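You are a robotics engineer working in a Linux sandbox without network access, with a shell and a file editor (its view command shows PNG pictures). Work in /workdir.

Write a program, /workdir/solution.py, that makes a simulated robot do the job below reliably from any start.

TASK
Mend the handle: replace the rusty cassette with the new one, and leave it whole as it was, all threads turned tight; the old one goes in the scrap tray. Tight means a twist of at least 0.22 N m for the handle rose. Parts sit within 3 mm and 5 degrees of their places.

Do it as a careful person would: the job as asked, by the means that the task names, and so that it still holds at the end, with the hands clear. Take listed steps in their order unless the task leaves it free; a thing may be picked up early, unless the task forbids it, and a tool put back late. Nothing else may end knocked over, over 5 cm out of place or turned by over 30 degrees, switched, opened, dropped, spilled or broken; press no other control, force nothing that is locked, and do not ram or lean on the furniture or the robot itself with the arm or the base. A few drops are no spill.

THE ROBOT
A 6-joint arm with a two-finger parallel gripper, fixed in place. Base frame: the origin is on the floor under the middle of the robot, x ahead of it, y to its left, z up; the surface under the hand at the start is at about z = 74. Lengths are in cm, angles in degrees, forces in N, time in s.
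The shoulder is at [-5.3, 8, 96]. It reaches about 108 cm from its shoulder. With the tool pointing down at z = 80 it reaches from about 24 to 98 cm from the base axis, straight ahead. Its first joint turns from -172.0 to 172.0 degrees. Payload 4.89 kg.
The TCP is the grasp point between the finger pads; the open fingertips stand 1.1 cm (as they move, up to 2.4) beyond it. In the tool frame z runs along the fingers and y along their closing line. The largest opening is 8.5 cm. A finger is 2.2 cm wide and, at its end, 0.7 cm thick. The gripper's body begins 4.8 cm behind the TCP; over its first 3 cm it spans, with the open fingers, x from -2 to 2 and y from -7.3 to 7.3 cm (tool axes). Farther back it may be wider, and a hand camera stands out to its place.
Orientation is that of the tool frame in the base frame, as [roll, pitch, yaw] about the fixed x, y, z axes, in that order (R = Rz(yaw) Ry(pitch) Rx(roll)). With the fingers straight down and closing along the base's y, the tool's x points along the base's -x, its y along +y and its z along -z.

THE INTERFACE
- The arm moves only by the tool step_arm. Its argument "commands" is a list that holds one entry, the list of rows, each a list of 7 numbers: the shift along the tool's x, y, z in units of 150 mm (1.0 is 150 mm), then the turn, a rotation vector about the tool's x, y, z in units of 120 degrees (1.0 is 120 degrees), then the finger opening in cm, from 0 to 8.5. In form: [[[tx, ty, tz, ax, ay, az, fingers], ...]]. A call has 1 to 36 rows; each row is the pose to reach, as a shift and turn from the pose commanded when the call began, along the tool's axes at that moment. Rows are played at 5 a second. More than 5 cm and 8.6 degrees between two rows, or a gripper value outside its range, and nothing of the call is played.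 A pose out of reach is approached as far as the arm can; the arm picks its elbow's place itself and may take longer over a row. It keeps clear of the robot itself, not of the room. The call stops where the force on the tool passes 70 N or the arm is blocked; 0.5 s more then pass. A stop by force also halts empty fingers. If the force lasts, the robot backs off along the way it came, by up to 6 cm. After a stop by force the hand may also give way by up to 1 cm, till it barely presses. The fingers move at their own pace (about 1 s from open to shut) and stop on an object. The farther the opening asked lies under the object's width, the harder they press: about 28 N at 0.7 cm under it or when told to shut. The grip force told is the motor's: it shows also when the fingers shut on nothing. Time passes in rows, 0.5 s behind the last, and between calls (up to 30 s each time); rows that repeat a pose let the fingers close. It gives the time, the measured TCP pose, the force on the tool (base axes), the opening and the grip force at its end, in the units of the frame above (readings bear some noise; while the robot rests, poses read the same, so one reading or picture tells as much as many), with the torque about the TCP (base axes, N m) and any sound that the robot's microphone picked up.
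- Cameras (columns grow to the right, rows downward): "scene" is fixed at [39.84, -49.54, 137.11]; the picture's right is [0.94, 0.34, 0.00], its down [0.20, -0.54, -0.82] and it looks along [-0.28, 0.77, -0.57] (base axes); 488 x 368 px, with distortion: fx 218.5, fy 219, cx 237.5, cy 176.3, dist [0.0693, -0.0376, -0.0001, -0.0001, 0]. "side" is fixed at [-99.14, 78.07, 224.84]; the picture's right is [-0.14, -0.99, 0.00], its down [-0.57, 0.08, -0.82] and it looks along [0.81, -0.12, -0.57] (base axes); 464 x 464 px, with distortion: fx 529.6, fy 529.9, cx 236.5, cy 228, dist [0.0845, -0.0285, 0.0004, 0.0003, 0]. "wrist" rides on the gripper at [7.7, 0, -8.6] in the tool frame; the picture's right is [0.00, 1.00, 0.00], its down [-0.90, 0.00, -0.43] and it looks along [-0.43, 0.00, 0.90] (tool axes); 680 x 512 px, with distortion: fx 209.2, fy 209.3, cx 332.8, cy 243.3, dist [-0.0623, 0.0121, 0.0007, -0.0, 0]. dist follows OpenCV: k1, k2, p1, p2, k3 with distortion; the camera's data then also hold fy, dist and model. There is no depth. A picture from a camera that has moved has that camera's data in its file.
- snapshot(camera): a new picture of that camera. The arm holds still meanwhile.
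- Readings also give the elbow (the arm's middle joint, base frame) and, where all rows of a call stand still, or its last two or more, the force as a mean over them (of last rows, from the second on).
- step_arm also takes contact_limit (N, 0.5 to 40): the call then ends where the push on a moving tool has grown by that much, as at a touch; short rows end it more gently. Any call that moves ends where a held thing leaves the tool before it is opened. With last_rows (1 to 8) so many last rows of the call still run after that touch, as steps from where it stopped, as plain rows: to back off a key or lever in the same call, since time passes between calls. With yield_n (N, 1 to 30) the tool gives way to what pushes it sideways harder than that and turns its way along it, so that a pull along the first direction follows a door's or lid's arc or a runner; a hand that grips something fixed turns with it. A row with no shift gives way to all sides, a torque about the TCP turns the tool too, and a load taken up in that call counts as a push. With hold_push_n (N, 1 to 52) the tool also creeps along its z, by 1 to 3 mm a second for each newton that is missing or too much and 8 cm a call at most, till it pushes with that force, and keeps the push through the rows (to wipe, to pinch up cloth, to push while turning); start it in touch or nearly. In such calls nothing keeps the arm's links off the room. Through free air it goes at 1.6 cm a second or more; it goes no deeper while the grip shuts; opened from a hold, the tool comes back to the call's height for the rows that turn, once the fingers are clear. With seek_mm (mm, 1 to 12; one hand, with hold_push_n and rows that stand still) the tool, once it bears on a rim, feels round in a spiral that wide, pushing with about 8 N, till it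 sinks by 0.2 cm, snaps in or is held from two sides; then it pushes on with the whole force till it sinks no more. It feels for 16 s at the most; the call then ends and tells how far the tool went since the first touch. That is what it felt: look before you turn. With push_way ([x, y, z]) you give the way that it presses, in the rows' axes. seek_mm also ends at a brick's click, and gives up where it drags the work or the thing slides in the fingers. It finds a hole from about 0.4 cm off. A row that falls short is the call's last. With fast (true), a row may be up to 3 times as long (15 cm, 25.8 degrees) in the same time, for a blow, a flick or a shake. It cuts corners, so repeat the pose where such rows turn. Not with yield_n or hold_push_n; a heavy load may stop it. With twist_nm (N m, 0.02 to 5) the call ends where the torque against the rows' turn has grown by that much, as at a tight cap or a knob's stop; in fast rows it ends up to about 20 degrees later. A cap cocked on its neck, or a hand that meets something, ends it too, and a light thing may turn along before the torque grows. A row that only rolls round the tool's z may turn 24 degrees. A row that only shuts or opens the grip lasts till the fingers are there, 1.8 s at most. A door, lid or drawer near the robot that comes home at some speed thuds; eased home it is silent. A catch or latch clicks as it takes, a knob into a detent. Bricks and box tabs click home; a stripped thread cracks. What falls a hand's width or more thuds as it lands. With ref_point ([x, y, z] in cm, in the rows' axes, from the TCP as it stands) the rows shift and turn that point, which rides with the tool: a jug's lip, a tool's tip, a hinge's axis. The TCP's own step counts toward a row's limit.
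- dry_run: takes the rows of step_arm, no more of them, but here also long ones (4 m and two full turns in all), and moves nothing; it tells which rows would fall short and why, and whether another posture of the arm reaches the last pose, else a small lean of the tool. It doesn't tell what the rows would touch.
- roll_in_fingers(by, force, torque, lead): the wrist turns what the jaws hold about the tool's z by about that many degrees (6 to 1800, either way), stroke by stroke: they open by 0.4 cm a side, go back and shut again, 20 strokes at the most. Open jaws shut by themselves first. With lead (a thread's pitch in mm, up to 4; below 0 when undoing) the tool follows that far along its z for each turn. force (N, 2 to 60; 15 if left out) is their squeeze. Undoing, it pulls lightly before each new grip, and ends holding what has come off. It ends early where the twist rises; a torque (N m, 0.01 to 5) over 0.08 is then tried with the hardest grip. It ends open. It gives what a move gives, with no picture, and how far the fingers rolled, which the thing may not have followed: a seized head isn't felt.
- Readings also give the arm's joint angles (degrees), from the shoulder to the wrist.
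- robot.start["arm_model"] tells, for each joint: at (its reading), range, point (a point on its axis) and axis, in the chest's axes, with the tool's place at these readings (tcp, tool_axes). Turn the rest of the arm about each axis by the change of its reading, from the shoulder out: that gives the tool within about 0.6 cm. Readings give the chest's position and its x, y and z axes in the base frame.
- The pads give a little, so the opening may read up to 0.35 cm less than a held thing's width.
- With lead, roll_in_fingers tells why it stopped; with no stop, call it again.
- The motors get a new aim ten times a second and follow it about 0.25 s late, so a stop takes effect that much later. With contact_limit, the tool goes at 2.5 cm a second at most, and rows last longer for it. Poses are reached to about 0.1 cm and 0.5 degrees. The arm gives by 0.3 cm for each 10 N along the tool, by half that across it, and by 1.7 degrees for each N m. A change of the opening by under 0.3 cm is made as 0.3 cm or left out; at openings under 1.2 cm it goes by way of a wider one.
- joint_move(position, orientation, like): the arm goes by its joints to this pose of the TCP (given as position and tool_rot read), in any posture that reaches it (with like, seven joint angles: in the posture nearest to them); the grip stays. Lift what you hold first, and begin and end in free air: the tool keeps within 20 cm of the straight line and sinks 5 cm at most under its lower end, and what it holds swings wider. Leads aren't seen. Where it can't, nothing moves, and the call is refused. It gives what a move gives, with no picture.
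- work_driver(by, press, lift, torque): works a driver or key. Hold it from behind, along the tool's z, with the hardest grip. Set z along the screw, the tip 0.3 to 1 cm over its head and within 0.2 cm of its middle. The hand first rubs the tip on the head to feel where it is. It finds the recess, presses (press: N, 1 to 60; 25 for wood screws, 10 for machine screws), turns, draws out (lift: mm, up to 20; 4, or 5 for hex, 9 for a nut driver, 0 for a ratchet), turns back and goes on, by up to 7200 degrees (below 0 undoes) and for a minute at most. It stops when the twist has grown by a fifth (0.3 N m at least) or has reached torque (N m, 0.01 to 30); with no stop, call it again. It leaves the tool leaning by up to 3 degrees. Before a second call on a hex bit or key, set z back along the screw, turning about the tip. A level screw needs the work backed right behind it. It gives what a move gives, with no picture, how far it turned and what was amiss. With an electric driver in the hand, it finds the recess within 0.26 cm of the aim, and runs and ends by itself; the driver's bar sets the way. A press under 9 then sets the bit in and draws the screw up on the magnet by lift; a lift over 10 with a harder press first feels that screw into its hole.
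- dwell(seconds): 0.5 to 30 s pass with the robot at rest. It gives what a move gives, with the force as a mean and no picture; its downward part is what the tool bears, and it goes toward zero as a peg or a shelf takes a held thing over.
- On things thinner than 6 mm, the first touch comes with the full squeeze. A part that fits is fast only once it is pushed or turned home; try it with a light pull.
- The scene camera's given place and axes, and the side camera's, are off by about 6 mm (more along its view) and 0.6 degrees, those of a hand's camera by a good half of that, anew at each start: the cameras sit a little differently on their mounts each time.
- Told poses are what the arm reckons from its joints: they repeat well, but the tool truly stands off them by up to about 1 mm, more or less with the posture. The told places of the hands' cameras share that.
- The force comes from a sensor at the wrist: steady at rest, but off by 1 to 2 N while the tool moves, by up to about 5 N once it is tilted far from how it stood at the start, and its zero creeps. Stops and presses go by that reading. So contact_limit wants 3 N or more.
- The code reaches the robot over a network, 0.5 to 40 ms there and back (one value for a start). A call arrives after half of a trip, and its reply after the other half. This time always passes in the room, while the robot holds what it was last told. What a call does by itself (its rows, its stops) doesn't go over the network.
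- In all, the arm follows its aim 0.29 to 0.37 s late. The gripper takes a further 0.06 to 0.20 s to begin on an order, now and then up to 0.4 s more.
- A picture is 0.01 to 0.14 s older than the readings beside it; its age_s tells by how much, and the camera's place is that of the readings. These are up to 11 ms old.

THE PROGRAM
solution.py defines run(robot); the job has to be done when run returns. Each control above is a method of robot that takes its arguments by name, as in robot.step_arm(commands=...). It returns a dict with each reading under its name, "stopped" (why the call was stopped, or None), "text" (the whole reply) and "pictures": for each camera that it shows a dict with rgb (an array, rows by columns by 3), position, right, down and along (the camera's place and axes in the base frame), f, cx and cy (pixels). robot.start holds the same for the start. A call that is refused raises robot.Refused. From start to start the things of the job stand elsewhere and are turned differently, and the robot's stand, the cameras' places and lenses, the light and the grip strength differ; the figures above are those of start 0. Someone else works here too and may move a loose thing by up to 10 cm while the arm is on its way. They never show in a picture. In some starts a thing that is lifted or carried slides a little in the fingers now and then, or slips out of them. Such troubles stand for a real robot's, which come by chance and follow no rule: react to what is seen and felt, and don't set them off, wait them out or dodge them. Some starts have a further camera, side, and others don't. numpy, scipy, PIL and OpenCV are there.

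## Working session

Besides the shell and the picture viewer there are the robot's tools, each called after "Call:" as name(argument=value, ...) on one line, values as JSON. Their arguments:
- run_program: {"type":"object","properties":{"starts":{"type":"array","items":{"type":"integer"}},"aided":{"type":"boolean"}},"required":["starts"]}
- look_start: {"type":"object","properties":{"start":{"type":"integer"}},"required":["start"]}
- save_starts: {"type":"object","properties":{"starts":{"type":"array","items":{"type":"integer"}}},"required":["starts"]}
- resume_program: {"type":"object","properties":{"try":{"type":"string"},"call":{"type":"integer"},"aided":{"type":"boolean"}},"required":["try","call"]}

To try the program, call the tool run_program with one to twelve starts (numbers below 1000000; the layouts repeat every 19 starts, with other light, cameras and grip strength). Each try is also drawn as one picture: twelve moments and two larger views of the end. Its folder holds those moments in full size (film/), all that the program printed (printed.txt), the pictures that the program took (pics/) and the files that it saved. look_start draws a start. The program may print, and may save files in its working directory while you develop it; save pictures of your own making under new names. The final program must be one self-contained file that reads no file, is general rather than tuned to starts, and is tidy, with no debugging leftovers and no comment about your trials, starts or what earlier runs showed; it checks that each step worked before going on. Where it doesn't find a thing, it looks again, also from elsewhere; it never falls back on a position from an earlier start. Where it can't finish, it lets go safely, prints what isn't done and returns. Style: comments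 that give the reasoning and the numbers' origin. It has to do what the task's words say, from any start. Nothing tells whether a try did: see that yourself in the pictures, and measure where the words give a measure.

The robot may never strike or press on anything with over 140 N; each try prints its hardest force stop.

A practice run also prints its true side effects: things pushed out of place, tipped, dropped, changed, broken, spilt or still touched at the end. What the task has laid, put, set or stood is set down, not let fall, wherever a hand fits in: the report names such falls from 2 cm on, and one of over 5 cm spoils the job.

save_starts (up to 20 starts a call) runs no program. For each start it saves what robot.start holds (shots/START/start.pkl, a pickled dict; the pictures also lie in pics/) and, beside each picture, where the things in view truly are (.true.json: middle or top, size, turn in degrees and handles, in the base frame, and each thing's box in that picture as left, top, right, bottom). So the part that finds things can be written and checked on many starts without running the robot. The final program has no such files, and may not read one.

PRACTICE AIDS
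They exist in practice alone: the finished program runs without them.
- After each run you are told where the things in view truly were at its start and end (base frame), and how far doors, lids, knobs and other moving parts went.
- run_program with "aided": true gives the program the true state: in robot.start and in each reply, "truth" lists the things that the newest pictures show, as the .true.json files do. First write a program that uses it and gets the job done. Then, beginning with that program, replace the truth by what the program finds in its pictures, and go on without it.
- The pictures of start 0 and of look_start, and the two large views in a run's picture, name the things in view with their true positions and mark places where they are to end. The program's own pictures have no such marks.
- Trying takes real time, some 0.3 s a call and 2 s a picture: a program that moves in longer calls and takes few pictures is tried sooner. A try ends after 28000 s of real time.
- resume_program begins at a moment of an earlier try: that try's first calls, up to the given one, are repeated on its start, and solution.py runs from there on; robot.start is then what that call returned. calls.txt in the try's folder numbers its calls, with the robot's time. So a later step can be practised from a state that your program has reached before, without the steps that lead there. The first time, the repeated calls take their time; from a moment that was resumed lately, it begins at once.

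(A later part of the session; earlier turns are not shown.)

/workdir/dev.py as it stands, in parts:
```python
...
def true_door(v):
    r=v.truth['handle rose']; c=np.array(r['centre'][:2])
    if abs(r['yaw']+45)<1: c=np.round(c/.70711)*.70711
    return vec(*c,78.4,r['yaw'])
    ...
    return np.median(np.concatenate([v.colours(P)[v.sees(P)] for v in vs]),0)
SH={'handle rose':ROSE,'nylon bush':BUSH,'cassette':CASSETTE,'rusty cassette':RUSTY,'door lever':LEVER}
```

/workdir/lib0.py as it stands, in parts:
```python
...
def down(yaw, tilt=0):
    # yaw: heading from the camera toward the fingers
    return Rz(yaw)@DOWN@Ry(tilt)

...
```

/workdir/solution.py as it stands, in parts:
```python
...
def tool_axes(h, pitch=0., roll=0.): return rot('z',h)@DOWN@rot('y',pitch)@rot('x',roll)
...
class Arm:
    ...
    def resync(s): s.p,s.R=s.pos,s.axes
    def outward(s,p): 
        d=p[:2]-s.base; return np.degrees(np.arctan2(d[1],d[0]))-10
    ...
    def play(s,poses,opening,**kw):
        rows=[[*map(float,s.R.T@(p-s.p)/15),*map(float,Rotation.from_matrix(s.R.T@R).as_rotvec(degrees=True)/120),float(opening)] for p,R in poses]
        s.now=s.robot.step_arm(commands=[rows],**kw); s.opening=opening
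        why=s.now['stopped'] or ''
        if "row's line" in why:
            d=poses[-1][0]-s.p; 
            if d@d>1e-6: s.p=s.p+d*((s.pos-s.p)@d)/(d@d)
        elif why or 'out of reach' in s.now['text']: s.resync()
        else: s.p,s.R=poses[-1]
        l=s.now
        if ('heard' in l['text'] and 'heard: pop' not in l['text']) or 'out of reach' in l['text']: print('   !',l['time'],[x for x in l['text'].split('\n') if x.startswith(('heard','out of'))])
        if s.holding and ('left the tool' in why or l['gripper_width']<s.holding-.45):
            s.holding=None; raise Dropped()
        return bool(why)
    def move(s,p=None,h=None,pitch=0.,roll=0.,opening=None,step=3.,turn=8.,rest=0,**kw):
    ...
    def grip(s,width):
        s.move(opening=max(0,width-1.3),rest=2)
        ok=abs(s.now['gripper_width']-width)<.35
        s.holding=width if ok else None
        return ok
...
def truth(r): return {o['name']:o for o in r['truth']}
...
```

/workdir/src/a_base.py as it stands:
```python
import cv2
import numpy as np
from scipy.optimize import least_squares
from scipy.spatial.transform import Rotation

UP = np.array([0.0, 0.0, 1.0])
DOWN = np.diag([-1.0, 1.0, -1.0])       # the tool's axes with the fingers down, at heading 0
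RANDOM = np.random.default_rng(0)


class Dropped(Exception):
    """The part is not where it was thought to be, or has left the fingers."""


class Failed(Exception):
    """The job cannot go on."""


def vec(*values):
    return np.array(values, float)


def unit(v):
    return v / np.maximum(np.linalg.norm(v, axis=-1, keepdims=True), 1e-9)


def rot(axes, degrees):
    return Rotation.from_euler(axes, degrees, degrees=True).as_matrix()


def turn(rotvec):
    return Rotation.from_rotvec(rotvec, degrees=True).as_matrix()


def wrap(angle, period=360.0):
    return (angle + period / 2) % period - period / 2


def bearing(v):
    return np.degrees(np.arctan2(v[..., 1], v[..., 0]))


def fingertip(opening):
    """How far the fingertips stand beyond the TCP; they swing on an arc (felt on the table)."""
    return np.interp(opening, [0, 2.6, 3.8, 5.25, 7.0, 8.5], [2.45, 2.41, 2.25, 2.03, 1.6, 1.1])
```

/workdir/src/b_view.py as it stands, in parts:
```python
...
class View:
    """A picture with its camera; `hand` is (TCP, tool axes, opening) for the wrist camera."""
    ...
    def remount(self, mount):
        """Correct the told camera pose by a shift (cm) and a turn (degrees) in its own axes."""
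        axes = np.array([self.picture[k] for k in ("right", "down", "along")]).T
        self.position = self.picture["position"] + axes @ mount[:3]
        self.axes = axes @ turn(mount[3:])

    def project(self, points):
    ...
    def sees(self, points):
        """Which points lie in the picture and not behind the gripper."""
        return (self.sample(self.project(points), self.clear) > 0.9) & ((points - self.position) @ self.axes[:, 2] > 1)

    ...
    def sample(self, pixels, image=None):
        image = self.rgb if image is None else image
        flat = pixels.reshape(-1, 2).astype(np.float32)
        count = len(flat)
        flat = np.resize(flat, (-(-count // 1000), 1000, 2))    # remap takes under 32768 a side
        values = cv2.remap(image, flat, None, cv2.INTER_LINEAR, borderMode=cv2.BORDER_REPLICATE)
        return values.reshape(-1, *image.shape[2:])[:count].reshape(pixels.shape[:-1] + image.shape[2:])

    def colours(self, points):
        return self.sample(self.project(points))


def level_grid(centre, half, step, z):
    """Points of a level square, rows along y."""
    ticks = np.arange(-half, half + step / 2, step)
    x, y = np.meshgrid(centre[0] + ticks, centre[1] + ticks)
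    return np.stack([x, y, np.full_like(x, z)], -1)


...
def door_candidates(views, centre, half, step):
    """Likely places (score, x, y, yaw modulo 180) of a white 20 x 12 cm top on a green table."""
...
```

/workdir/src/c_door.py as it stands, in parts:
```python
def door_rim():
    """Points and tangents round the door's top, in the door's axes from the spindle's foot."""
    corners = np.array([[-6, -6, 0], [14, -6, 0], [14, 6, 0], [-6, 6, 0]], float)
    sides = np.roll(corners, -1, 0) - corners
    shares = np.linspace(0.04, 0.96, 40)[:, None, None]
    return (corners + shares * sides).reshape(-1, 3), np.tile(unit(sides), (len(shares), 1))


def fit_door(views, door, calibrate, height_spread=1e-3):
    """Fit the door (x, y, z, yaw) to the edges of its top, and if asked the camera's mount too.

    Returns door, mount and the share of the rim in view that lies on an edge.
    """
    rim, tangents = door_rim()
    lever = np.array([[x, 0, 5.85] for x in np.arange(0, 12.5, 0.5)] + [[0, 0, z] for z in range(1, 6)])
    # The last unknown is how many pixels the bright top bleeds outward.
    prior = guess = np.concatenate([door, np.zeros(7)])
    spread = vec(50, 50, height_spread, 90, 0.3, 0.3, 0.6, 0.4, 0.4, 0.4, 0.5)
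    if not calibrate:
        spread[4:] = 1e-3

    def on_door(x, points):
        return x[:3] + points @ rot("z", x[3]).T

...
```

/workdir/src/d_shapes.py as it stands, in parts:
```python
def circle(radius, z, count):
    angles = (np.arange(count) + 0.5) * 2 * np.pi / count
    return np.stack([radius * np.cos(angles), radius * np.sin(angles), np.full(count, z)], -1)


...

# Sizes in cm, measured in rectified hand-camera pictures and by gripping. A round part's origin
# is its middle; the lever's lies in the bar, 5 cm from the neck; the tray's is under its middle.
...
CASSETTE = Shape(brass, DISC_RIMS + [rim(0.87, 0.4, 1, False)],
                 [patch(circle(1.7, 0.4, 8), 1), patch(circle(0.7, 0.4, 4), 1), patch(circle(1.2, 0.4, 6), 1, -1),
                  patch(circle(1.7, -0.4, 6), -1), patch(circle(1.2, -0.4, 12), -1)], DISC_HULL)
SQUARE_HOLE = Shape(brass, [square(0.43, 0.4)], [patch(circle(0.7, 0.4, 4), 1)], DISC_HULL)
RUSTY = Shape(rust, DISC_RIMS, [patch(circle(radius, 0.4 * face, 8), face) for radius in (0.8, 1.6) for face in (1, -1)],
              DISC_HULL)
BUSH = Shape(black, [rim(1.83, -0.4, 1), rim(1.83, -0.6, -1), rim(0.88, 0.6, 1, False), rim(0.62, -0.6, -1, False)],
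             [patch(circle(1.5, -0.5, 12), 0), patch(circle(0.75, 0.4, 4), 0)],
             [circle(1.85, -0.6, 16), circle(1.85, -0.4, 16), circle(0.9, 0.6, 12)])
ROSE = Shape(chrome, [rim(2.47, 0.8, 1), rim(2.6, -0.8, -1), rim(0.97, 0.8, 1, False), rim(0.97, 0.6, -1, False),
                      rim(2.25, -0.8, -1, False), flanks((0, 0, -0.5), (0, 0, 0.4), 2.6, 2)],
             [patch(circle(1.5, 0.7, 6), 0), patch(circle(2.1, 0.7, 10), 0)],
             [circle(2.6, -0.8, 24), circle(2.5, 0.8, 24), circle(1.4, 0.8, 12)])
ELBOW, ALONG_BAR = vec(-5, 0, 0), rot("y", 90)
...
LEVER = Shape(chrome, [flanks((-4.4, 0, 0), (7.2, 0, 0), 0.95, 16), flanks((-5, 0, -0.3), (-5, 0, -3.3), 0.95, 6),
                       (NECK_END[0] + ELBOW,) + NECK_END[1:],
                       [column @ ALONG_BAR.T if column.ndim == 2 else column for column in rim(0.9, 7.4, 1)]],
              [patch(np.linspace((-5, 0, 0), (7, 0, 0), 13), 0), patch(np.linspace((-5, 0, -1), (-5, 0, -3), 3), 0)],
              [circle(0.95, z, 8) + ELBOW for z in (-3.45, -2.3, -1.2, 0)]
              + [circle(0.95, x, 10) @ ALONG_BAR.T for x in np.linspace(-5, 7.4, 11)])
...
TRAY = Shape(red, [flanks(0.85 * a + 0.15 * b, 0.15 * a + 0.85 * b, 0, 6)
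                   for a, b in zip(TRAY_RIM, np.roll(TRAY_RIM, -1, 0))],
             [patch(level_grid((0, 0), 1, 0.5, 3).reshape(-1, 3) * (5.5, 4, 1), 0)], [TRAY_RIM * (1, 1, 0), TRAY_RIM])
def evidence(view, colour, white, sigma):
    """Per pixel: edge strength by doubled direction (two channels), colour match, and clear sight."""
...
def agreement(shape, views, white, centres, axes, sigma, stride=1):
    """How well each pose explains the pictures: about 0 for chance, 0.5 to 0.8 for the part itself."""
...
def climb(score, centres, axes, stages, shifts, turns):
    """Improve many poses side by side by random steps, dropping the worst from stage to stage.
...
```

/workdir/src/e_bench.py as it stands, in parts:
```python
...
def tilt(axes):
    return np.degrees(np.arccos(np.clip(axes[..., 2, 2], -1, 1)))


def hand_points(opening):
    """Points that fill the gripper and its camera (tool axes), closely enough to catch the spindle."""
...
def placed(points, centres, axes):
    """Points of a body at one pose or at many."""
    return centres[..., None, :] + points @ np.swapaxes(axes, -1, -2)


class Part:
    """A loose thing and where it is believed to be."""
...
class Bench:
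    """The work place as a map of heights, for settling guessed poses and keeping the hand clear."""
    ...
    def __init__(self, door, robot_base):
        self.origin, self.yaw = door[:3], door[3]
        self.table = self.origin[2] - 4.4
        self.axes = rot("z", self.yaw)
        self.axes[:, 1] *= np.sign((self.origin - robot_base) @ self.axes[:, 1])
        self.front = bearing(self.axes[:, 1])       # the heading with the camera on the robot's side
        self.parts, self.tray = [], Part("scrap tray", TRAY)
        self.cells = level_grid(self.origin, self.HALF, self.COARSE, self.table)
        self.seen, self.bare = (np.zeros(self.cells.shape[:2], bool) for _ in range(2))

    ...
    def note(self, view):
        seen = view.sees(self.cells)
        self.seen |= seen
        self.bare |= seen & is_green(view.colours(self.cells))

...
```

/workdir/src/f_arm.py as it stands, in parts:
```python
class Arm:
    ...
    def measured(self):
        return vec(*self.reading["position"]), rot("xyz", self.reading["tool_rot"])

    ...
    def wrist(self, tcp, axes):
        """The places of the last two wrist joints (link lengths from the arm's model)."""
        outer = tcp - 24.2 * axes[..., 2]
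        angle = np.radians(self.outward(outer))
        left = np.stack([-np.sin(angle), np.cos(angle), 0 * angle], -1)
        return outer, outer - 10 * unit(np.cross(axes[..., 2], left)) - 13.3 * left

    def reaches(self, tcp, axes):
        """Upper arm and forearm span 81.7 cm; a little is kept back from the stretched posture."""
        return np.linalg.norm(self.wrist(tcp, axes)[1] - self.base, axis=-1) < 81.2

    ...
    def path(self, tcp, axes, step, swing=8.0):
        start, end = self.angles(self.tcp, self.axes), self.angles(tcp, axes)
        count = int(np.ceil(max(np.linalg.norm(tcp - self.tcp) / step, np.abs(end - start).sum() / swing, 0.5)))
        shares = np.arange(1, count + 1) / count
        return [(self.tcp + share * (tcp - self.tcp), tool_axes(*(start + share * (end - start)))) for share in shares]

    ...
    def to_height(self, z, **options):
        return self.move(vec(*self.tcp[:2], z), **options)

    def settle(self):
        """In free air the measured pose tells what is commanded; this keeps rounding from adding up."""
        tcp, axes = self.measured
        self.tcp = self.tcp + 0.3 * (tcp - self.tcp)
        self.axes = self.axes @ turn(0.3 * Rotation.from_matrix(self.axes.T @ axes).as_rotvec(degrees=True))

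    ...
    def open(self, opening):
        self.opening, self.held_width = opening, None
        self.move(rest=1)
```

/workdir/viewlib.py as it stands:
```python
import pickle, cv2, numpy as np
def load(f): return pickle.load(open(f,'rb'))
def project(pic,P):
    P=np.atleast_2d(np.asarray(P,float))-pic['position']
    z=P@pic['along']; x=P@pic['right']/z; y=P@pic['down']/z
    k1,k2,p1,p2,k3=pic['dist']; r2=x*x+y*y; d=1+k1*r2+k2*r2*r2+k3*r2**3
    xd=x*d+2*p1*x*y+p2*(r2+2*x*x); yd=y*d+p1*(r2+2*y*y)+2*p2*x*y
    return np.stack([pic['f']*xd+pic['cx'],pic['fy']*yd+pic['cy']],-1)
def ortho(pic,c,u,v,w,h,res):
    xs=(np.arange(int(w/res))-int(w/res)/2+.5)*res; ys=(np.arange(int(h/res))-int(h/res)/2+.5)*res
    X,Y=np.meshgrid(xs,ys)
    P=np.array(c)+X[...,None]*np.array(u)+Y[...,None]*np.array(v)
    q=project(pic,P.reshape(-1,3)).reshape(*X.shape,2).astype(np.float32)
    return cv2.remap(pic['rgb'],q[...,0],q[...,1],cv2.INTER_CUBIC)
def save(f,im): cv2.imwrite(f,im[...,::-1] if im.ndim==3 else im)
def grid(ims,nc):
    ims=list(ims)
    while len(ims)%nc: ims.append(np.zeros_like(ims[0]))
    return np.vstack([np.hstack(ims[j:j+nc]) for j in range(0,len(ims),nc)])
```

```bash
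cd /workdir && python - <<'EOF'
s=open('/workdir/src/c_door.py').read()
s=s.replace("in the door's axes from the spindle's foot.","in the door's axes from its middle.")
s=s.replace("[[-6, -6, 0], [14, -6, 0], [14, 6, 0], [-6, 6, 0]]","[[-10, -6, 0], [10, -6, 0], [10, 6, 0], [-10, 6, 0]]")
s=s.replace("    lever = np.array([[x, 0, 5.85] for x in np.arange(0, 12.5, 0.5)] + [[0, 0, z] for z in range(1, 6)])\n",
"    # The lever hides some of the rim, whichever way it points.\n    lever = np.array([[x, 0, 5.85] for x in np.arange(-8.5, 9, 0.5)] + [[x, 0, z] for x in (-4, 4) for z in range(1, 6)])\n")
s=s.replace("Fit the door (x, y, z, yaw) to the edges of its top,","Fit the middle of the door's top (x, y, z, yaw) to its edges,")
open('/workdir/src/c_door.py','w').write(s)
s=open('/workdir/src/d_shapes.py').read()
s=s.replace("[circle(1.85, -0.6, 16), circle(1.85, -0.4, 16), circle(0.9, 0.6, 12)]","[circle(1.85, -0.6, 16), circle(1.85, -0.4, 16), circle(0.9, -0.4, 12), circle(0.9, 0.6, 12)]")
open('/workdir/src/d_shapes.py','w').write(s)
EOF
cat > src/g_eye.py <<'EOF'


class Surveyor:
    """Finds the door and the parts with the hand camera, and moves the hand about above them."""

    def __init__(self, robot):
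        self.robot, self.arm = robot, Arm(robot)
        self.bench, self.mount, self.white = None, np.zeros(6), None
        self.load = np.zeros((0, 3))        # hull of the held part, in the tool's axes

    def look(self):
        picture = self.robot.snapshot(camera="wrist")["pictures"]["wrist"]
        view = View(picture, (*self.arm.measured, self.arm.reading["gripper_width"]), self.mount)
        if self.bench:
            self.bench.note(view)
        return view

    def look_from(self, tcp, axes):
        if self.bench:
            self.travel(tcp, axes, rest=1)
        else:
            self.arm.move(tcp, axes, rest=1)
        return self.look()

    def travel(self, tcp, axes, without=None, rest=0):
        """Go to this pose or as low over it as is safe: up, then across with 1 cm to spare."""
        arm = self.arm
        places, turned = map(np.array, zip((arm.tcp, arm.axes), *arm.path(tcp, axes, 1.0, 4.0)))
        points = placed(np.concatenate([hand_points(arm.opening), self.load]), places, turned)
        cruise = (places[:, 2] + 1.0 - gap(points, self.bench.ground(without, margin=1.0))).max()
        step = 2.0 if arm.held_width else 3.5
        if arm.tcp[2] < cruise - 0.05 and arm.to_height(cruise, step=step):
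            raise Dropped
        if arm.move(vec(*tcp[:2], max(tcp[2], cruise)), axes, step=step, rest=rest):
            raise Dropped
        arm.settle()

    def touch(self, point, heading, force=4.0):
        """Lower the fingertips, 2.6 cm apart, onto what lies near this point; the height they find."""
        arm = self.arm
        arm.open(2.6)
        tcp = point + fingertip(2.6) * UP
        self.travel(tcp, tool_axes(heading))
        arm.to_height(min(tcp[2] + 1.3, arm.tcp[2]), step=0.5, contact_limit=force)
        arm.to_height(tcp[2] - 1.0, step=0.15, contact_limit=force)
        height = arm.measured[0][2] - fingertip(2.6)
        arm.to_height(arm.tcp[2] + 1.5)
        arm.settle()
        return height

    # ---- the door

    def spot_door(self):
        """The middle of the door's top to a centimetre or so, as (x, y, z, yaw), and a view of it."""
        arm, start = self.arm, self.robot.start
        views = [View(picture, (*arm.measured, 8.5) if name == "wrist" else None)
                 for name, picture in start["pictures"].items()]
        high = max(arm.tcp[2], 103.0)       # over the leaflet's top
        arm.to_height(high)
        tried = []

        def likeliest():
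            found = [c for c in door_candidates(views, arm.base, 105, 1.0)
                     if all(np.hypot(*np.subtract(c[1:3], old)) > 8 for old in tried)]
            return found[0] if found else (0.0, *arm.tcp[:2], 0.0)

        for attempt in range(6):
            score, x, y, _ = likeliest()
            if score < 0.4 or attempt:      # nothing convincing: look all round from here
                middle = arm.outward(arm.tcp)
                views += [self.look_from(arm.tcp, tool_axes(middle + swing, -30)) for swing in (-110, -35, 35, 110)]
            else:
                middle = arm.outward(arm.tcp)
                swing = np.clip(wrap(bearing(vec(x, y, 0) - arm.tcp) - middle), -130, 130)
                views.append(self.look_from(arm.tcp, tool_axes(middle + swing, -30)))
            score, x, y, _ = likeliest()
            tried.append((x, y))
            if score < 0.25:
                continue
            way = unit(vec(x, y, 0) - arm.base * (1, 1, 0))
            views.append(self.look_from(vec(x, y, high) - 17 * way, tool_axes(bearing(way), -20)))
            score, x, y, yaw = door_candidates(views[-1:], (x, y), 30, 0.5)[0]
            if score > 0.5:
                return vec(x, y, 78.4, yaw), views[-1]
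        raise Failed("the door was not found")

    def survey(self):
        """Measure the door and the camera's true mount together, from views that differ in heading and pitch."""
        door, view = self.spot_door()
        door = fit_door([view], door, False)[0]
        rough, views = Bench(door, self.arm.base), [view]
        for x, y, z, swing, pitch in ((0, -9, 13, 0, -25), (3, -3, 12, -80, 0), (0, -2, 13, 0, 0),
                                      (-3, -3, 12, 80, 0), (-5, -3, 11.5, 75, 20)):
            side = np.sign(np.linalg.det(rough.axes))
            views.append(self.look_from(rough.at(side * x, y, z), tool_axes(rough.front + swing, pitch)))
        door = fit_door(views, fit_door(views, door, False)[0], True, 1.0)[0]
        top = door[:3] + (level_grid((0, 0), 5, 0.5, 0).reshape(-1, 3) * (1.8, 1, 1)) @ rot("z", door[3]).T
        self.white = np.median(np.concatenate([view.colours(top)[view.sees(top)] for view in views]), 0)

        # The spindle stands 4 cm off the middle, and the lever points to the far end.
        ends = rot("z", door[3] + vec(0, 180)[:, None])
        feet = door[:3] - 4 * ends[:, :, 0]
        end = np.argmax(agreement(ROSE, views, self.white, feet + 0.9 * UP, ends, 1.5)
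                        + agreement(LEVER, views, self.white, feet + ends @ vec(5, 0, 5.85), ends, 1.5))
        door[3] += 180 * end
        self.bench = Bench(vec(*feet[end], door[3]), self.arm.base)

        # Pictures tell height poorly, so it is felt; that also settles the camera's place along its view.
        self.arm.move(self.bench.at(9, -4.4, 12), tool_axes(self.bench.front))
        door[2] = self.touch(self.bench.at(9, -4.4, 0), self.bench.front)
        self.arm.to_height(door[2] + 10)
        door, self.mount, share = fit_door(views, door, True)
        if share < 0.7:
            raise Failed("the door's edges are not where they should be")
        self.bench = Bench(vec(*door[:3] - 4 * rot("z", door[3])[:, 0], door[3]), self.arm.base)
        for view in views:
            view.remount(self.mount)
            self.bench.note(view)
        return views

    # ---- the parts

    def on_spindle(self, part, centres, axes):
        hole = centres + axes @ (ELBOW - 2.5 * UP if part.shape is LEVER else 0 * UP)
        return (np.linalg.norm((hole - self.bench.origin)[..., :2], axis=-1) < 0.7) & (tilt(axes) % 150 < 30)

    def scorer(self, part, views):
        """Agreement with the pictures, less a little for sinking into things or hovering over them."""
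        ground = self.bench.ground(part, spindle=False)

        def score(centres, axes, sigma):
            over = gap(placed(part.shape.hull[::2], centres, axes), ground)
            hover = np.where(self.on_spindle(part, centres, axes), 0, np.clip(over - 0.2, 0, 2))
            return (agreement(part.shape, views, self.white, centres, axes, sigma, 2 if sigma > 2 else 1)
                    - 0.2 * np.clip(-over - 0.15, 0, 2) - 0.1 * hover)

        return score

    def guesses(self, part, views, centre, radius, count):
        """Random poses that rest on the bench, where some view shows the part's colour."""
        ground = self.bench.ground(part, spindle=False)
        cells = level_grid(centre, radius, 0.5, 0).reshape(-1, 3)
        cells[:, 2] = ground(cells) + 0.8
        likely = np.max([view.sample(view.project(cells), evidence(view, part.shape.colour, self.white, 3))[:, 2]
                         + view.sees(cells) - 1 for view in views], 0) > -0.6
        cells = cells[likely & (cells[:, 2] < self.bench.origin[2] + 4)]
        if not len(cells):
            return centre[None], np.eye(3)[None]
        centres = cells[RANDOM.integers(len(cells), size=count)] + RANDOM.uniform(-0.4, 0.4, (count, 3))
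        kind, (roll, pitch, yaw) = RANDOM.random(count), RANDOM.uniform(-180, 180, (3, count))
        if part.shape is TRAY:
            roll, pitch = 0 * roll, 0 * pitch
        elif part.shape is LEVER:       # on its side, hanging by its neck, or propped up anyhow
            roll, pitch = np.where(kind < 0.4, 90 * np.sign(roll), roll * 0.7), np.where(kind % 0.2 < 0.1, 0, pitch / 4)
        else:                           # on either face, on its rim, or propped up anyhow
            roll, pitch = np.select([kind < 0.2, kind < 0.3, kind < 0.4], [0, 180, 90], roll), 0 * pitch
        axes = rot("xyz", np.stack([roll, pitch, yaw], -1))
        centres[:, 2] -= gap(placed(part.shape.hull[::2], centres, axes), ground)
        if part.shape is not TRAY:      # or caught on the spindle
            few = slice(count // 20)
            lean = RANDOM.normal(size=(count // 20, 3)) * (7, 7, 0)
            axes[few] = turn(lean) @ rot("z", yaw[few, None]) @ rot("x", 180.0 * (kind[few, None] < 0.15))
            centres[few] = self.bench.origin + RANDOM.uniform(part.seat, part.seat + 4, (count // 20, 1)) * UP
            centres[few] -= axes[few] @ ELBOW * (part.shape is LEVER)
        return centres, axes

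    def refine(self, part, views, centres, axes, stages, level=False):
        turns = {LEVER: (30, 8, 8), TRAY: (0, 0, 8)}.get(part.shape, (25, 25, 0))
        if level or part.shape is TRAY:
            return climb(self.scorer(part, views), centres, axes, stages, vec(1, 1, 0), turns * UP)
        return climb(self.scorer(part, views), centres, axes, stages, np.ones(3), vec(*turns))

    def find(self, part, views, centre, radius):
        """The best pose within `radius` of `centre`, as (centre, axes, score)."""
        score, kept = self.scorer(part, views), []
        for _ in range(12 if part.shape is LEVER else 3):
            centres, axes = self.guesses(part, views, centre, radius, 15000)
            best = np.argsort(-score(centres, axes, 3))[:400]
            kept.append((centres[best], axes[best]))
        centres, axes = map(np.concatenate, zip(*kept))
        # One pose for each place and lean, lest the best guess crowd out the rest.
        order = np.argsort(-score(centres, axes, 3))
        keys = np.hstack([centres / 0.8, axes[:, :, 2] / 0.4, axes[:, :, 0] / 0.2 * (part.shape is LEVER)])[order]
        order = order[np.unique(np.round(keys), axis=0, return_index=True)[1]]
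        return self.refine(part, views, centres[order], axes[order],
                           [(3, 0.5, 150, 2), (1.8, 0.3, 80, 3), (1, 0.15, 16, 4), (0.6, 0.06, 3, 6)])

    def views_of(self, point):
        """Three views from different sides, high enough to pass over a part in any position."""
        headings = self.bench.front + vec(-80, 0, 80)
        if abs(wrap(bearing(-self.arm.axes[:, 0]) - self.bench.front - 80)) < 80:
            headings = headings[::-1]
        tcp = vec(*point[:2], self.bench.origin[2] + 10.5)
        return [self.look_from(tcp + rot("z", heading) @ vec(1.5, 0, 0), tool_axes(heading)) for heading in headings]

    def wide_views(self, high):
        bench = self.bench
        return [self.look_from(bench.at(x, y, high), tool_axes(bench.front + swing))
                for x, y, swing in ((-8, -10, 60), (6, -16, 0), (6, -4, 0), (22, -8, -60))]

    def believe(self, part, views, centre, axes):
        """Note the pose. What lies nearly level does lie level, at its support's height."""
        if part.shape is RUSTY and axes[2, 2] < 0:      # scrap has no wrong side
            axes = axes @ rot("x", 180)
        if part.shape not in (LEVER, TRAY) and min(tilt(axes), 180 - tilt(axes)) < 8:
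            axes = rot("x", 180.0 * (axes[2, 2] < 0))
            over = gap(placed(part.shape.hull, centre, axes), self.bench.ground(part, spindle=False))
            if self.on_spindle(part, centre, axes):
                centre = vec(*self.bench.origin[:2], centre[2] - over * (over < 0.4))
                axes = rot("z", self.bench.yaw) @ axes
            elif abs(over) < 0.3:
                centre, axes, _ = self.refine(part, views, (centre - over * UP)[None], axes[None],
                                              [(0.6, 0.1, 1, 5)], level=True)
        part.centre, part.axes, part.state = centre, axes, "loose"

    def search(self, part):
        """Find a part anew: near its last place first, then over the whole bench."""
        part.state, views = "lost", []
        for high in (None, 13, 19):
            if high is None and part.centre is None:
                continue
            if high is None:
                views = self.views_of(part.centre)
                centre, axes, score = self.find(part, views, part.centre, 14)
            else:
                views = views[-3:] + self.wide_views(high)
                centre, axes, score = self.find(part, views, self.bench.at(8, -3, 0), 38)
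            if high is not None or np.linalg.norm((centre - part.centre)[:2]) > 5:
                views = self.views_of(centre)
                centre, axes, score = self.find(part, views, centre, 4)
            if score > FOUND:
                return self.believe(part, views, centre, axes)
        raise Failed(f"the {part.name} was not found")

    def confirm(self, part):
        """Check from above that a part still lies as believed, and correct its place."""
        if part.shape is LEVER:
            views = self.views_of(part.centre)
            axes = part.axes @ rot("x", np.linspace(-40, 40, 9)[:, None])
            centre, axes, score = self.refine(part, views, np.tile(part.centre, (9, 1)), axes,
                                              [(2, 0.3, 9, 3), (1, 0.15, 4, 4), (0.6, 0.06, 2, 6)])
        else:
            views = [self.look_from(part.centre + 6.5 * UP, tool_axes(self.bench.front))]
            centres = level_grid(part.centre, 1.5, 0.15, part.centre[2]).reshape(-1, 3)
            centre, axes, score = self.refine(part, views, centres, np.tile(part.axes, (len(centres), 1, 1)),
                                              [(1.2, 0.2, 20, 2), (0.6, 0.06, 4, 4)], level=True)
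        if score > FOUND + 0.05:
            self.believe(part, views, centre, axes)
        return score > FOUND + 0.05

    def locate(self, part):
        if part.state == "lost" or part.state == "loose" and not self.confirm(part):
            self.search(part)

    def square_yaw(self, part, view):
        """Turn the cassette's axes to its square hole, the centre being allowed a little play."""
        spins = part.axes @ rot("z", np.repeat(np.arange(0, 90, 5.0), 25)[:, None])
        centres = np.tile(level_grid(part.centre, 0.12, 0.06, part.centre[2]).reshape(-1, 3), (18, 1))
        part.axes = climb(lambda c, a, sigma: agreement(SQUARE_HOLE, [view], self.white, c, a, sigma),
                          centres, spins, [(0.6, 0.04, 6, 4)], vec(1, 1, 0), 80 * UP)[1]
EOF
cat > src/h_job.py <<'EOF'


class Mender(Surveyor):
    """Takes the handle apart and builds it up again."""

    def __init__(self, robot):
        super().__init__(robot)
        # grip: where the TCP stands when the fingertips are 1 mm over the part's foot (the lever is
        # held at its elbow). spare: how much higher it may be held. seat and top: heights of its origin
        # and of its upper face when mounted. park: its place on the door meanwhile.
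        self.lever = Part("lever", LEVER, 1.9, (-4.8, 0, -0.05), 0.8, seat=5.85, park=(11.5, -3.1))
        self.rose = Part("rose", ROSE, 5.2, (0, 0, 1.45), 0.6, seat=0.9, top=1.7, park=(6.2, 0))
        self.bush = Part("bush", BUSH, 1.8, (0, 0, 2.18), 0.3, seat=1.8, top=1.4, park=(-3.6, -3.6))
        self.rusty = Part("rusty cassette", RUSTY, 3.8, (0, 0, 1.97), 0.3, seat=0.8, top=1.2)
        self.cassette = Part("new cassette", CASSETTE, 3.8, (0, 0, 1.97), 0.3, seat=0.8, top=1.2)
        self.held = None            # the held part, with its centre and axes in the tool's axes
        self.strokes_due = 4        # the rose's thread is 3.2 turns long, and a stroke is 240 degrees

    # ---- choosing poses

    def choose(self, part, tcps, axes, costs, width, back=0.0):
        """The cheapest of these tool poses that is in reach and leaves the hand clear, or None."""
        arm, bench = self.arm, self.bench
        angles = arm.angles(tcps, axes)
        outer, inner = arm.wrist(tcps, axes)
        costs = (costs + np.abs(wrap(angles[:, 0] - bench.front)) / 360 + 0.05 * RANDOM.random(len(tcps)))
        fine = arm.reaches(tcps + UP, axes) & (np.abs(angles[:, 0] - arm.outward(outer)) < 160)
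        tight, roomy = bench.ground(part, 0.15), bench.ground(part, 0.7)
        points = np.concatenate([hand_points(width), hand_points(width + 1.3), hand_points(width + 1.3) - back * UP])
        joints = circle(5, -5, 8)       # the undersides of the wrist's housings
        best = None
        for k in np.flatnonzero(fine)[np.argsort(costs[fine])]:
            if best is not None and costs[k] > costs[best]:
                break
            hand = np.concatenate([placed(points, tcps[k], axes[k]), outer[k] + joints, inner[k] + joints - 2 * UP])
            if gap(hand, tight) > 0:
                costs[k] += 0.6 * (gap(hand, roomy) < 0)
                if best is None or costs[k] < costs[best]:
                    best = k
        return best

    def true_grasps(self, part):
        """Grasps along the part's own axis, which leave it ready for the spindle: TCPs, axes, costs."""
        spins = (0, 180) if part is self.lever else range(0, 360, 10)
        spin, higher = (grid.ravel() for grid in np.meshgrid(spins, np.linspace(0, part.spare, 4)))
        lean = part.axes
        if part is self.lever and tilt(lean) < 16 and abs(lean[2, 0]) < 0.06:
            lean = rot("z", bearing(lean[:, 0]))        # the pads themselves bring a hanging neck plumb
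        axes = lean @ rot("z", spin[:, None]) @ DOWN
        tcps = part.centre + (part.grip + higher[:, None] * UP) @ lean.T
        costs = 1.5 * higher / part.spare + 2 * np.abs(axes[:, 2, 1]) + (part is self.lever) * spin / 90
        return tcps, axes, costs, lean

    def makeshift_grasps(self, part):
        """Grasps across a part that lies badly: TCPs, axes, costs and the width between the pads."""
        if part is self.lever:      # anywhere on the bar
            grid = np.meshgrid(np.arange(-2.5, 5, 1.0), (0, 180), range(-40, 41, 20), range(-20, 21, 10))
            along, spin, pitch, roll = (values.ravel() for values in grid)
            bar = part.axes[:, 0]
            level = rot("yz", (-np.degrees(np.arcsin(bar[2])), bearing(bar)))
            axes = level @ rot("z", spin[:, None]) @ DOWN @ rot("yx", np.stack([pitch, roll], -1))
            tcps = part.centre + along[:, None] * bar - (fingertip(1.9) - 0.8) * axes[:, :, 2]
            fine = axes[:, 2, 2] < -0.7
            return tcps[fine], axes[fine], (np.abs(along) / 5 + np.abs(pitch) / 20 + np.abs(roll) / 20)[fine], 1.9
        width, middle = (3.7, -0.5) if part is self.bush else (part.width, 0.0)     # the bush by its flange
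        normal = part.axes[:, 2]
        headings = np.arange(0, 360, 10.0) if abs(normal[2]) > 0.98 else bearing(normal) + vec(0, 180)
        grid = np.meshgrid(headings, range(-40, 71, 10), (-0.8, -0.4, 0, 0.4, 0.8), (0.3, 0.5, 0.8, 1.2))
        heading, pitch, aside, depth = (values.ravel() for values in grid)
        axes = rot("z", heading[:, None]) @ DOWN @ rot("y", pitch[:, None])
        tcps = (part.centre + middle * normal - aside[:, None] * axes[:, :, 0]
                - (fingertip(width) - depth)[:, None] * axes[:, :, 2])
        # The pitch at which the hand would hold the part upright, and how far that is beyond its range.
        upright = np.degrees(np.arctan2(axes[:, :, 0] @ normal, -axes[:, :, 2] @ normal))
        beyond = np.abs(upright - np.clip(upright, -45, 70))
        costs = np.where(beyond < 67, beyond / 30 + np.abs(pitch) / 200, 6 + np.abs(pitch) / 10)
        return tcps, axes, costs + np.abs(aside) / 2 + (1.2 - depth), width

    # ---- taking and laying

    def take(self, part, tcp, axes, width, part_axes):
        arm = self.arm
        arm.open(width + 1.3)
        back = tcp - 2.0 * axes[:, 2]
        self.travel(back, axes)
        if part is self.cassette and tilt(part_axes) < 45 and not self.on_spindle(part, part.centre, part.axes):
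            self.square_yaw(part, self.look())
            part_axes = part.axes
        state, part.state = part.state, "lost"
        if arm.move(back, step=0.5, contact_limit=5) or arm.move(tcp, step=0.4, contact_limit=5):
            if np.linalg.norm(arm.measured[0] - tcp) > 0.2:
                raise Dropped
        tcp = arm.measured[0]
        if not arm.grip(width):
            raise Dropped
        centre = axes.T @ (part.centre - tcp) * (1, 0, 1)       # the pads have centred it
        self.held, part.state = (part, centre, axes.T @ part_axes), "held"
        self.load = placed(part.shape.hull, *self.held[1:])

    def let_go(self):
        """Open a little, so that the fingers push nothing aside, and draw back."""
        arm = self.arm
        width = arm.held_width or arm.reading["gripper_width"]
        self.held, self.load = None, np.zeros((0, 3))
        arm.open(min(max(width, arm.opening) + 1.3, 8.5))
        arm.to_height(arm.tcp[2] + 2.5, step=1.5)

    def poses_for(self, centres, part_axes):
        """The tool poses that give the held part these poses."""
        _, centre, axes = self.held
        turned = part_axes @ axes.T
        return centres - turned @ centre, turned

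    def lay(self, centres, part_axes, costs):
        """Set the held part down in the best of these poses."""
        arm, part = self.arm, self.held[0]
        tcps, axes = self.poses_for(centres, part_axes)
        k = self.choose(part, tcps, axes, costs, arm.held_width)
        if k is None:
            raise Failed(f"there is no room to put down the {part.name}")
        self.travel(tcps[k], axes[k])
        # It may have slid down in the fingers or drooped, so the last stretch is felt.
        height = tcps[k, 2]
        arm.to_height(min(arm.tcp[2], height + 2.5), step=2)
        arm.to_height(min(arm.tcp[2], height + 0.8), step=0.4, contact_limit=8)
        arm.to_height(height - 0.5, step=0.2, contact_limit=4)
        part.centre, part.axes, part.state = np.broadcast_to(centres, tcps.shape)[k], part_axes[k], "loose"
        self.let_go()

    def lay_level(self, point):
        """Set the held round part down upright, at any heading."""
        part = self.held[0]
        spins = rot("z", np.arange(0, 360, 10.0)[:, None])
        swing = wrap(self.arm.angles(*self.poses_for(point, spins))[:, 0] - bearing(-self.arm.axes[:, 0]))
        self.lay(point - part.shape.hull[:, 2].min() * UP, spins, np.abs(swing) / 720)

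    def park_lever(self):
        """The bar lies across the door, and the neck hangs over its edge.

        A neck that sticks out sideways swings down when let go, which rolls the bar 1.5 cm its way.
        """
        bench = self.bench
        roll = np.arange(-180, 180, 5.0)
        part_axes = rot("xz", np.stack([roll, np.full_like(roll, bench.front)], -1))
        centres = bench.at(*self.lever.park, 0.95) + 1.5 * part_axes[:, :, 2] * (1, 1, 0)
        self.lay(centres, part_axes, np.abs(roll) / 30)
        self.lever.centre, self.lever.axes = bench.at(*self.lever.park, 0.95), rot("z", bench.front)

    def free_spot(self):
        """The roomiest place on the bare table that leaves the arm reach to lean the hand."""
        bench = self.bench
        ground = bench.ground()
        free = bench.bare & (ground(bench.cells) < bench.table + 0.1)
        free = cv2.morphologyEx(free.astype(np.uint8), cv2.MORPH_CLOSE, np.ones((3, 3)))
        room = bench.COARSE * cv2.distanceTransform(np.pad(free, 1), cv2.DIST_L2, 3)[1:-1, 1:-1]
        reach = np.linalg.norm((bench.cells - self.arm.base)[..., :2], axis=-1)
        merit = (np.minimum(room, 11) - np.maximum(reach - 75, 0) - np.maximum(45 - reach, 0)
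                 - 0.1 * np.linalg.norm(bench.cells - bench.at(4, 0, 0), axis=-1))
        return bench.cells[np.unravel_index(merit.argmax(), merit.shape)]

    def set_right(self, part):
        """Pick up a part anyhow and lay it down better.

        A disc on its back is taken with the hand leaning one way and let go leaning the other way,
        past its tipping point. Where the hand has no room to lean, it is first moved into the open.
        """
        tcps, axes, costs, width = self.makeshift_grasps(part)
        k = self.choose(part, tcps, axes, costs, width, 2.0)
        if k is None:
            raise Failed(f"the {part.name} lies where the hand cannot take it")
        self.take(part, tcps[k], axes[k], width, part.axes)
        if part is self.lever:
            return self.park_lever()
        heading, pitch = (values.ravel() for values in np.meshgrid(range(0, 360, 15), range(-50, 71, 5)))
        part_axes = rot("z", heading[:, None]) @ DOWN @ rot("y", pitch[:, None]) @ self.held[2]
        centres = self.free_spot() - (part_axes[:, 2] @ part.shape.hull.T).min(1)[:, None] * UP
        self.lay(centres, part_axes, (tilt(part_axes) if costs[k] < 6 else 180 - tilt(part_axes)) / 10)
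        part.state = "lost"

    def fetch(self, part):
        """Get the part into the hand, upright and free of the spindle's catch or thread."""
        for _ in range(5):
            self.locate(part)
            tcps, axes, costs, lean = self.true_grasps(part)
            k = self.choose(part, tcps, axes, costs, part.width, 2.0) if tilt(part.axes) < 42 else None
            if k is not None:
                break
            self.set_right(part)
        else:
            raise Failed(f"the {part.name} could not be set upright")
        self.take(part, tcps[k], axes[k], part.width, lean)
        if self.on_spindle(part, part.centre, part.axes):
            if part is self.rose:
                self.unscrew()
            # Slowly at first: the lever's catch lets go at about 10 N.
            if self.arm.to_height(self.arm.tcp[2] + 1.0, step=0.25, contact_limit=30):
                raise Dropped

    # ---- the spindle

    def unscrew(self):
        """Turn the held rose anticlockwise, following its 1 mm pitch, till a light pull lifts it."""
        arm = self.arm
        tcp = vec(*self.bench.origin[:2], arm.tcp[2])
        middle = arm.outward(tcp)
        for _ in range(9):
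            if self.strokes_due <= 0 and not arm.to_height(arm.tcp[2] + 0.6, step=0.15, contact_limit=7):
                return
            arm.open(6.3)
            arm.move(tcp, tool_axes(middle - 120), swing=8 if tilt(arm.axes @ DOWN) > 1 else 20)
            if not arm.grip(self.rose.width):
                raise Dropped
            tcp = tcp + 0.067 * UP
            arm.move(tcp, tool_axes(middle + 120), swing=20)
            self.strokes_due -= 1
            self.held = self.rose, self.held[1] * UP, DOWN
        raise Failed("the rose does not come off")

    def thread(self, part):
        """Lower the held part over the spindle. The chamfer guides it in from 2 mm and 6 degrees off."""
        arm, bench = self.arm, self.bench
        spins = {self.lever: [0], self.cassette: range(0, 360, 90)}.get(part, range(0, 360, 10))
        part_axes = rot("z", bench.yaw + vec(*spins)[:, None])
        seat = bench.origin + part.seat * UP
        offset = ELBOW * (part is self.lever)
        tcps, axes = self.poses_for(seat - part_axes @ offset + 0.1 * UP, part_axes)
        k = self.choose(part, tcps, axes, np.zeros(len(tcps)), part.width)
        if k is None:
            raise Failed(f"there is no room to fit the {part.name}")
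        self.travel(tcps[k], axes[k], rest=1)
        over = vec(*tcps[k, :2], arm.tcp[2])
        # If it stops on the tip, it has slid or turned in the fingers: try to either side.
        tries = [(0, 0), (0.3, 0), (-0.3, 0), (0.55, 0), (-0.55, 0)]
        if part is self.cassette:
            tries[1:] = [(0, 13), (0, -13), (0.3, 0), (-0.3, 0), (0, 26), (0, -26), (0, 39), (0, -39)]
        for aside, spin in tries:
            if aside or spin:
                arm.to_height(over[2])
                swing = rot("z", spin)
                arm.move(seat + swing @ (over + aside * axes[k, :, 0] - seat), swing @ axes[k], rest=1)
            arm.to_height(tcps[k, 2] - 0.3, step=0.2, contact_limit=15)
            if arm.measured[0][2] < tcps[k, 2] + 1.3:
                part.centre, part.axes = seat - part_axes[k] @ offset, part_axes[k]
                return True
        return False

    def sits_at(self, part, top):
        """Press the mounted part home with the fingertips, and tell if its face stands this high."""
        part.state = "mounted"
        height = self.touch(self.bench.at(0, 0, top), bearing(-self.arm.axes[:, 0]), 6.0) - self.bench.origin[2]
        return -0.17 < height - top < 0.22

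    def tighten(self):
        """Screw the rose down. Twice the twist asked for is well under what makes the pads slip."""
        arm, rose = self.arm, self.rose
        arm.open(6.3)
        tcp = self.bench.at(0, 0, rose.seat + 0.2) + rose.grip
        self.travel(tcp, tool_axes(arm.outward(tcp)))
        arm.move(tcp, step=0.5, contact_limit=5)
        for _ in range(4):      # a call ends after a minute, tight or not
            arm.reading = self.robot.roll_in_fingers(by=1620, force=20, lead=1.0, torque=0.45)
            arm.resync()
            tight = "torque asked for" in (arm.reading["stopped"] or "")
            if tight:
                break
        arm.opening = 6.3
        arm.to_height(arm.tcp[2] + 2.5, step=1.5)
        return tight

    # ---- the steps; each tells whether it worked

    def take_off(self, part):
        self.fetch(part)
        if part is self.lever:
            self.park_lever()
        else:
            self.lay_level(self.bench.at(*part.park, 0))
        return self.confirm(part)

    def scrap(self, part):
        tray = self.bench.tray
        self.fetch(part)
        self.locate(tray)
        self.lay_level(tray.centre + 0.4 * UP)
        return self.confirm(part)

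    def put_on(self, part):
        arm = self.arm
        self.fetch(part)
        if not self.thread(part):       # lay it down, to take it afresh
            if part is self.lever:
                self.park_lever()
            else:
                self.lay_level(self.free_spot())
            return False
        if part is self.lever:          # its catch takes at 22 to 29 N
            arm.heard = ""
            for force in (20, 15, 12):
                if "snap" not in arm.heard:
                    arm.to_height(arm.tcp[2] - 0.8, step=0.12, contact_limit=force)
            arm.resync()
            self.let_go()
            part.state = "mounted"
            return "snap" in arm.heard
        arm.resync()
        self.let_go()
        if part is self.rose:           # loose, it rests on the thread's start, 3 mm high
            return self.sits_at(part, part.top + 0.3) and self.tighten() and self.sits_at(part, part.top)
        return self.sits_at(part, part.top)

    def persist(self, step, part):
        for _ in range(7):
            try:
                if step(part):
                    return
            except Dropped:
                print(f"The {part.name} is not in the hand; looking for it.")
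                if self.held:
                    part.centre = self.arm.measured[0] + self.arm.axes @ self.held[1]
                self.robot.dwell(seconds=1.0)
                self.arm.resync()
                self.let_go()
            part.state = "lost"
        raise Failed(f"the {part.name} could not be handled")

    def prepare(self):
        views = self.survey()
        bench = self.bench
        bench.parts = [self.lever, self.rose, self.bush, self.rusty, self.cassette]
        for part in bench.parts[:4]:
            part.axes, part.state = rot("z", bench.yaw), "mounted"
            part.centre = bench.at(5.0 * (part is self.lever), 0, part.seat)
        for part in (bench.tray, self.cassette):
            centre, axes, score = self.find(part, views, bench.at(8, -3, 0), 38)
            if score > FOUND:
                self.believe(part, views, centre, axes)
            else:
                self.search(part)

    def withdraw(self):
        """Put down what is still held, and lift the hand clear."""
        if self.held:
            part = self.held[0]
            try:
                if not self.on_spindle(part, self.arm.tcp + self.arm.axes @ self.held[1], self.arm.axes @ self.held[2]):
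                    self.travel(self.free_spot() + 8 * UP, tool_axes(self.bench.front))
                    self.arm.to_height(self.bench.table, step=0.4, contact_limit=5)
            except Dropped:
                pass
            self.let_go()
        if self.bench:
            self.travel(self.bench.at(4, -14, 18), tool_axes(self.bench.front))


def run(robot):
    job = Mender(robot)
    steps = [("take off the lever", job.take_off, job.lever),
             ("unscrew the rose", job.take_off, job.rose),
             ("take off the bush", job.take_off, job.bush),
             ("put the rusty cassette in the scrap tray", job.scrap, job.rusty),
             ("fit the new cassette", job.put_on, job.cassette),
             ("put back the bush", job.put_on, job.bush),
             ("screw the rose tight", job.put_on, job.rose),
             ("push the lever home", job.put_on, job.lever)]
    try:
        job.prepare()
        while steps:
            job.persist(*steps[0][1:])
            print("Done:", steps.pop(0)[0])
    except (Failed, Dropped, robot.Refused) as trouble:
        print(f"Stopped: {trouble}. Not done:", "; ".join(step[0] for step in steps))
    try:
        job.withdraw()
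    except (Dropped, robot.Refused):
        print("The hand could not be drawn clear.")
EOF
sed -i 's/^RANDOM = np.random.default_rng(0)/RANDOM = np.random.default_rng(0)\nFOUND = 0.3                             # least agreement with the pictures at which a part counts as seen/' src/a_base.py
cat > src/z_debug.py <<'EOF'

# ---------------- practice only: logging
import pickle, time as _time, copy as _copy
np.set_printoptions(suppress=True, precision=2, linewidth=200)
NAMES={'lever':'door lever','rose':'handle rose','bush':'nylon bush','rusty cassette':'rusty cassette','new cassette':'cassette','scrap tray':'scrap tray'}
class Log:
    n=0; truth={}; save=True
def _look(self):
    r=self.robot.snapshot(camera="wrist"); Log.n+=1
    view=View(r["pictures"]["wrist"],(*self.arm.measured,self.arm.reading["gripper_width"]),self.mount); view.n=Log.n
    view.truth={o['name']:o for o in r.get('truth') or []}; Log.truth.update(view.truth)
    if self.bench: self.bench.note(view)
    return view
Surveyor.look=_look
def L(self,p): return self.bench.axes.T@(p-self.bench.origin)
def err(self,part,c,A):
    o=Log.truth.get(NAMES[part.name])
    if not o: return ''
    c=c+A@{LEVER:vec(.75,0,-1.25),TRAY:vec(0,0,1.5)}.get(part.shape,0*UP)
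    return f"err {self.bench.axes.T@(c-o['centre'])} tilt {tilt(A):.0f}/{o['tilt']}"
def dump(self,tag,part,views,**kw):
    b=self.bench
    pickle.dump(dict(views=[(v.picture,v.clear>.5) for v in views],mount=self.mount,white=self.white,door=vec(*b.origin,b.yaw),base=self.arm.base,seen=b.seen,bare=b.bare,
        parts={p.name:(p.centre,p.axes,p.state) for p in b.parts+[b.tray]},name=part.name,truth=Log.truth.get(NAMES[part.name]),**kw),open(f'd{Log.n:03d}_{tag}_{part.name.replace(" ","_")}.pkl','wb'))
def wrapm(cls,name,after):
    f=getattr(cls,name)
    def g(self,*a,**k):
        t=_time.process_time(); r=f(self,*a,**k); after(self,r,_time.process_time()-t,*a,**k); return r
    setattr(cls,name,g)
def T(self): return f"[{self.arm.reading['time']:.0f}s #{Log.n}]"
def _find(self,r,dt,part,views,centre,radius):
    print(' ',T(self),'find',part.name,'r',radius,L(self,r[0]),f'tilt {tilt(r[1]):.0f} score {r[2]:.2f}',err(self,part,r[0],r[1]),f'{dt:.0f}s')
    if self.bench.tray.centre is not None and part.centre is not None or r[2]<.4: dump(self,'find',part,views,centre=centre,radius=radius,result=r)
wrapm(Surveyor,'find',_find)
def _refine(self,r,dt,part,views,*a,**k): Log.last=r,views
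wrapm(Surveyor,'refine',_refine)
def _confirm(self,r,dt,part):
    if VERBOSE or not r: print(' ',T(self),'confirm',part.name,r,L(self,Log.last[0][0]),f'{Log.last[0][2]:.2f}',err(self,part,*Log.last[0][:2]))
    if not r or part.shape is LEVER: dump(self,'confirm',part,Log.last[1],result=Log.last[0])
wrapm(Surveyor,'confirm',_confirm)
def _survey(self,r,dt):
    o=Log.truth.get('handle rose'); print(' ',T(self),'door',self.bench.origin,round(self.bench.yaw,1),'mount',self.mount,o and self.bench.origin-o['centre']+[0,0,.9])
wrapm(Surveyor,'survey',_survey)
wrapm(Surveyor,'touch',lambda self,r,dt,p,*a: (VERBOSE or abs(r-p[2])>.12) and print(' ',T(self),f'touch {r-p[2]:+.2f}',self.arm.reading['force']))
def _yaw(self,r,dt,part,view):
    o=Log.truth.get('cassette'); o and print('   yaw err',round(wrap(bearing(part.axes[:,0])-o['yaw'],90),1))
wrapm(Surveyor,'square_yaw',_yaw)
def _take(self,r,dt,part,tcp,axes,*a):
    ang=self.arm.angles(tcp,axes)-[self.bench.front,0,0]
    if VERBOSE or np.abs(ang[1:]).max()>1: print(' ',T(self),'took',part.name,ang.round(),'held',self.held[1],'tcp',L(self,self.arm.measured[0]),self.arm.reading['force'],self.arm.reading['gripper_width'])
wrapm(Mender,'take',_take)
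wrapm(Mender,'thread',lambda self,r,dt,part: (VERBOSE or not r) and print(' ',T(self),'thread',part.name,r,L(self,self.arm.measured[0]+self.arm.axes@self.held[1]),self.arm.reading['force']))
VERBOSE=True
EOF
cat > build.sh <<'EOF'
#!/bin/sh
# build.sh [extra practice files]: concatenates the modules into solution.py
cd /workdir; cat src/[a-h]_*.py "$@" > solution.py; python -c "import solution"
EOF
chmod +x build.sh; sed -i 's/\[a-e\]_/[a-h]_/' dev.py; ./build.sh src/z_debug.py
```

```text
(no output)
```

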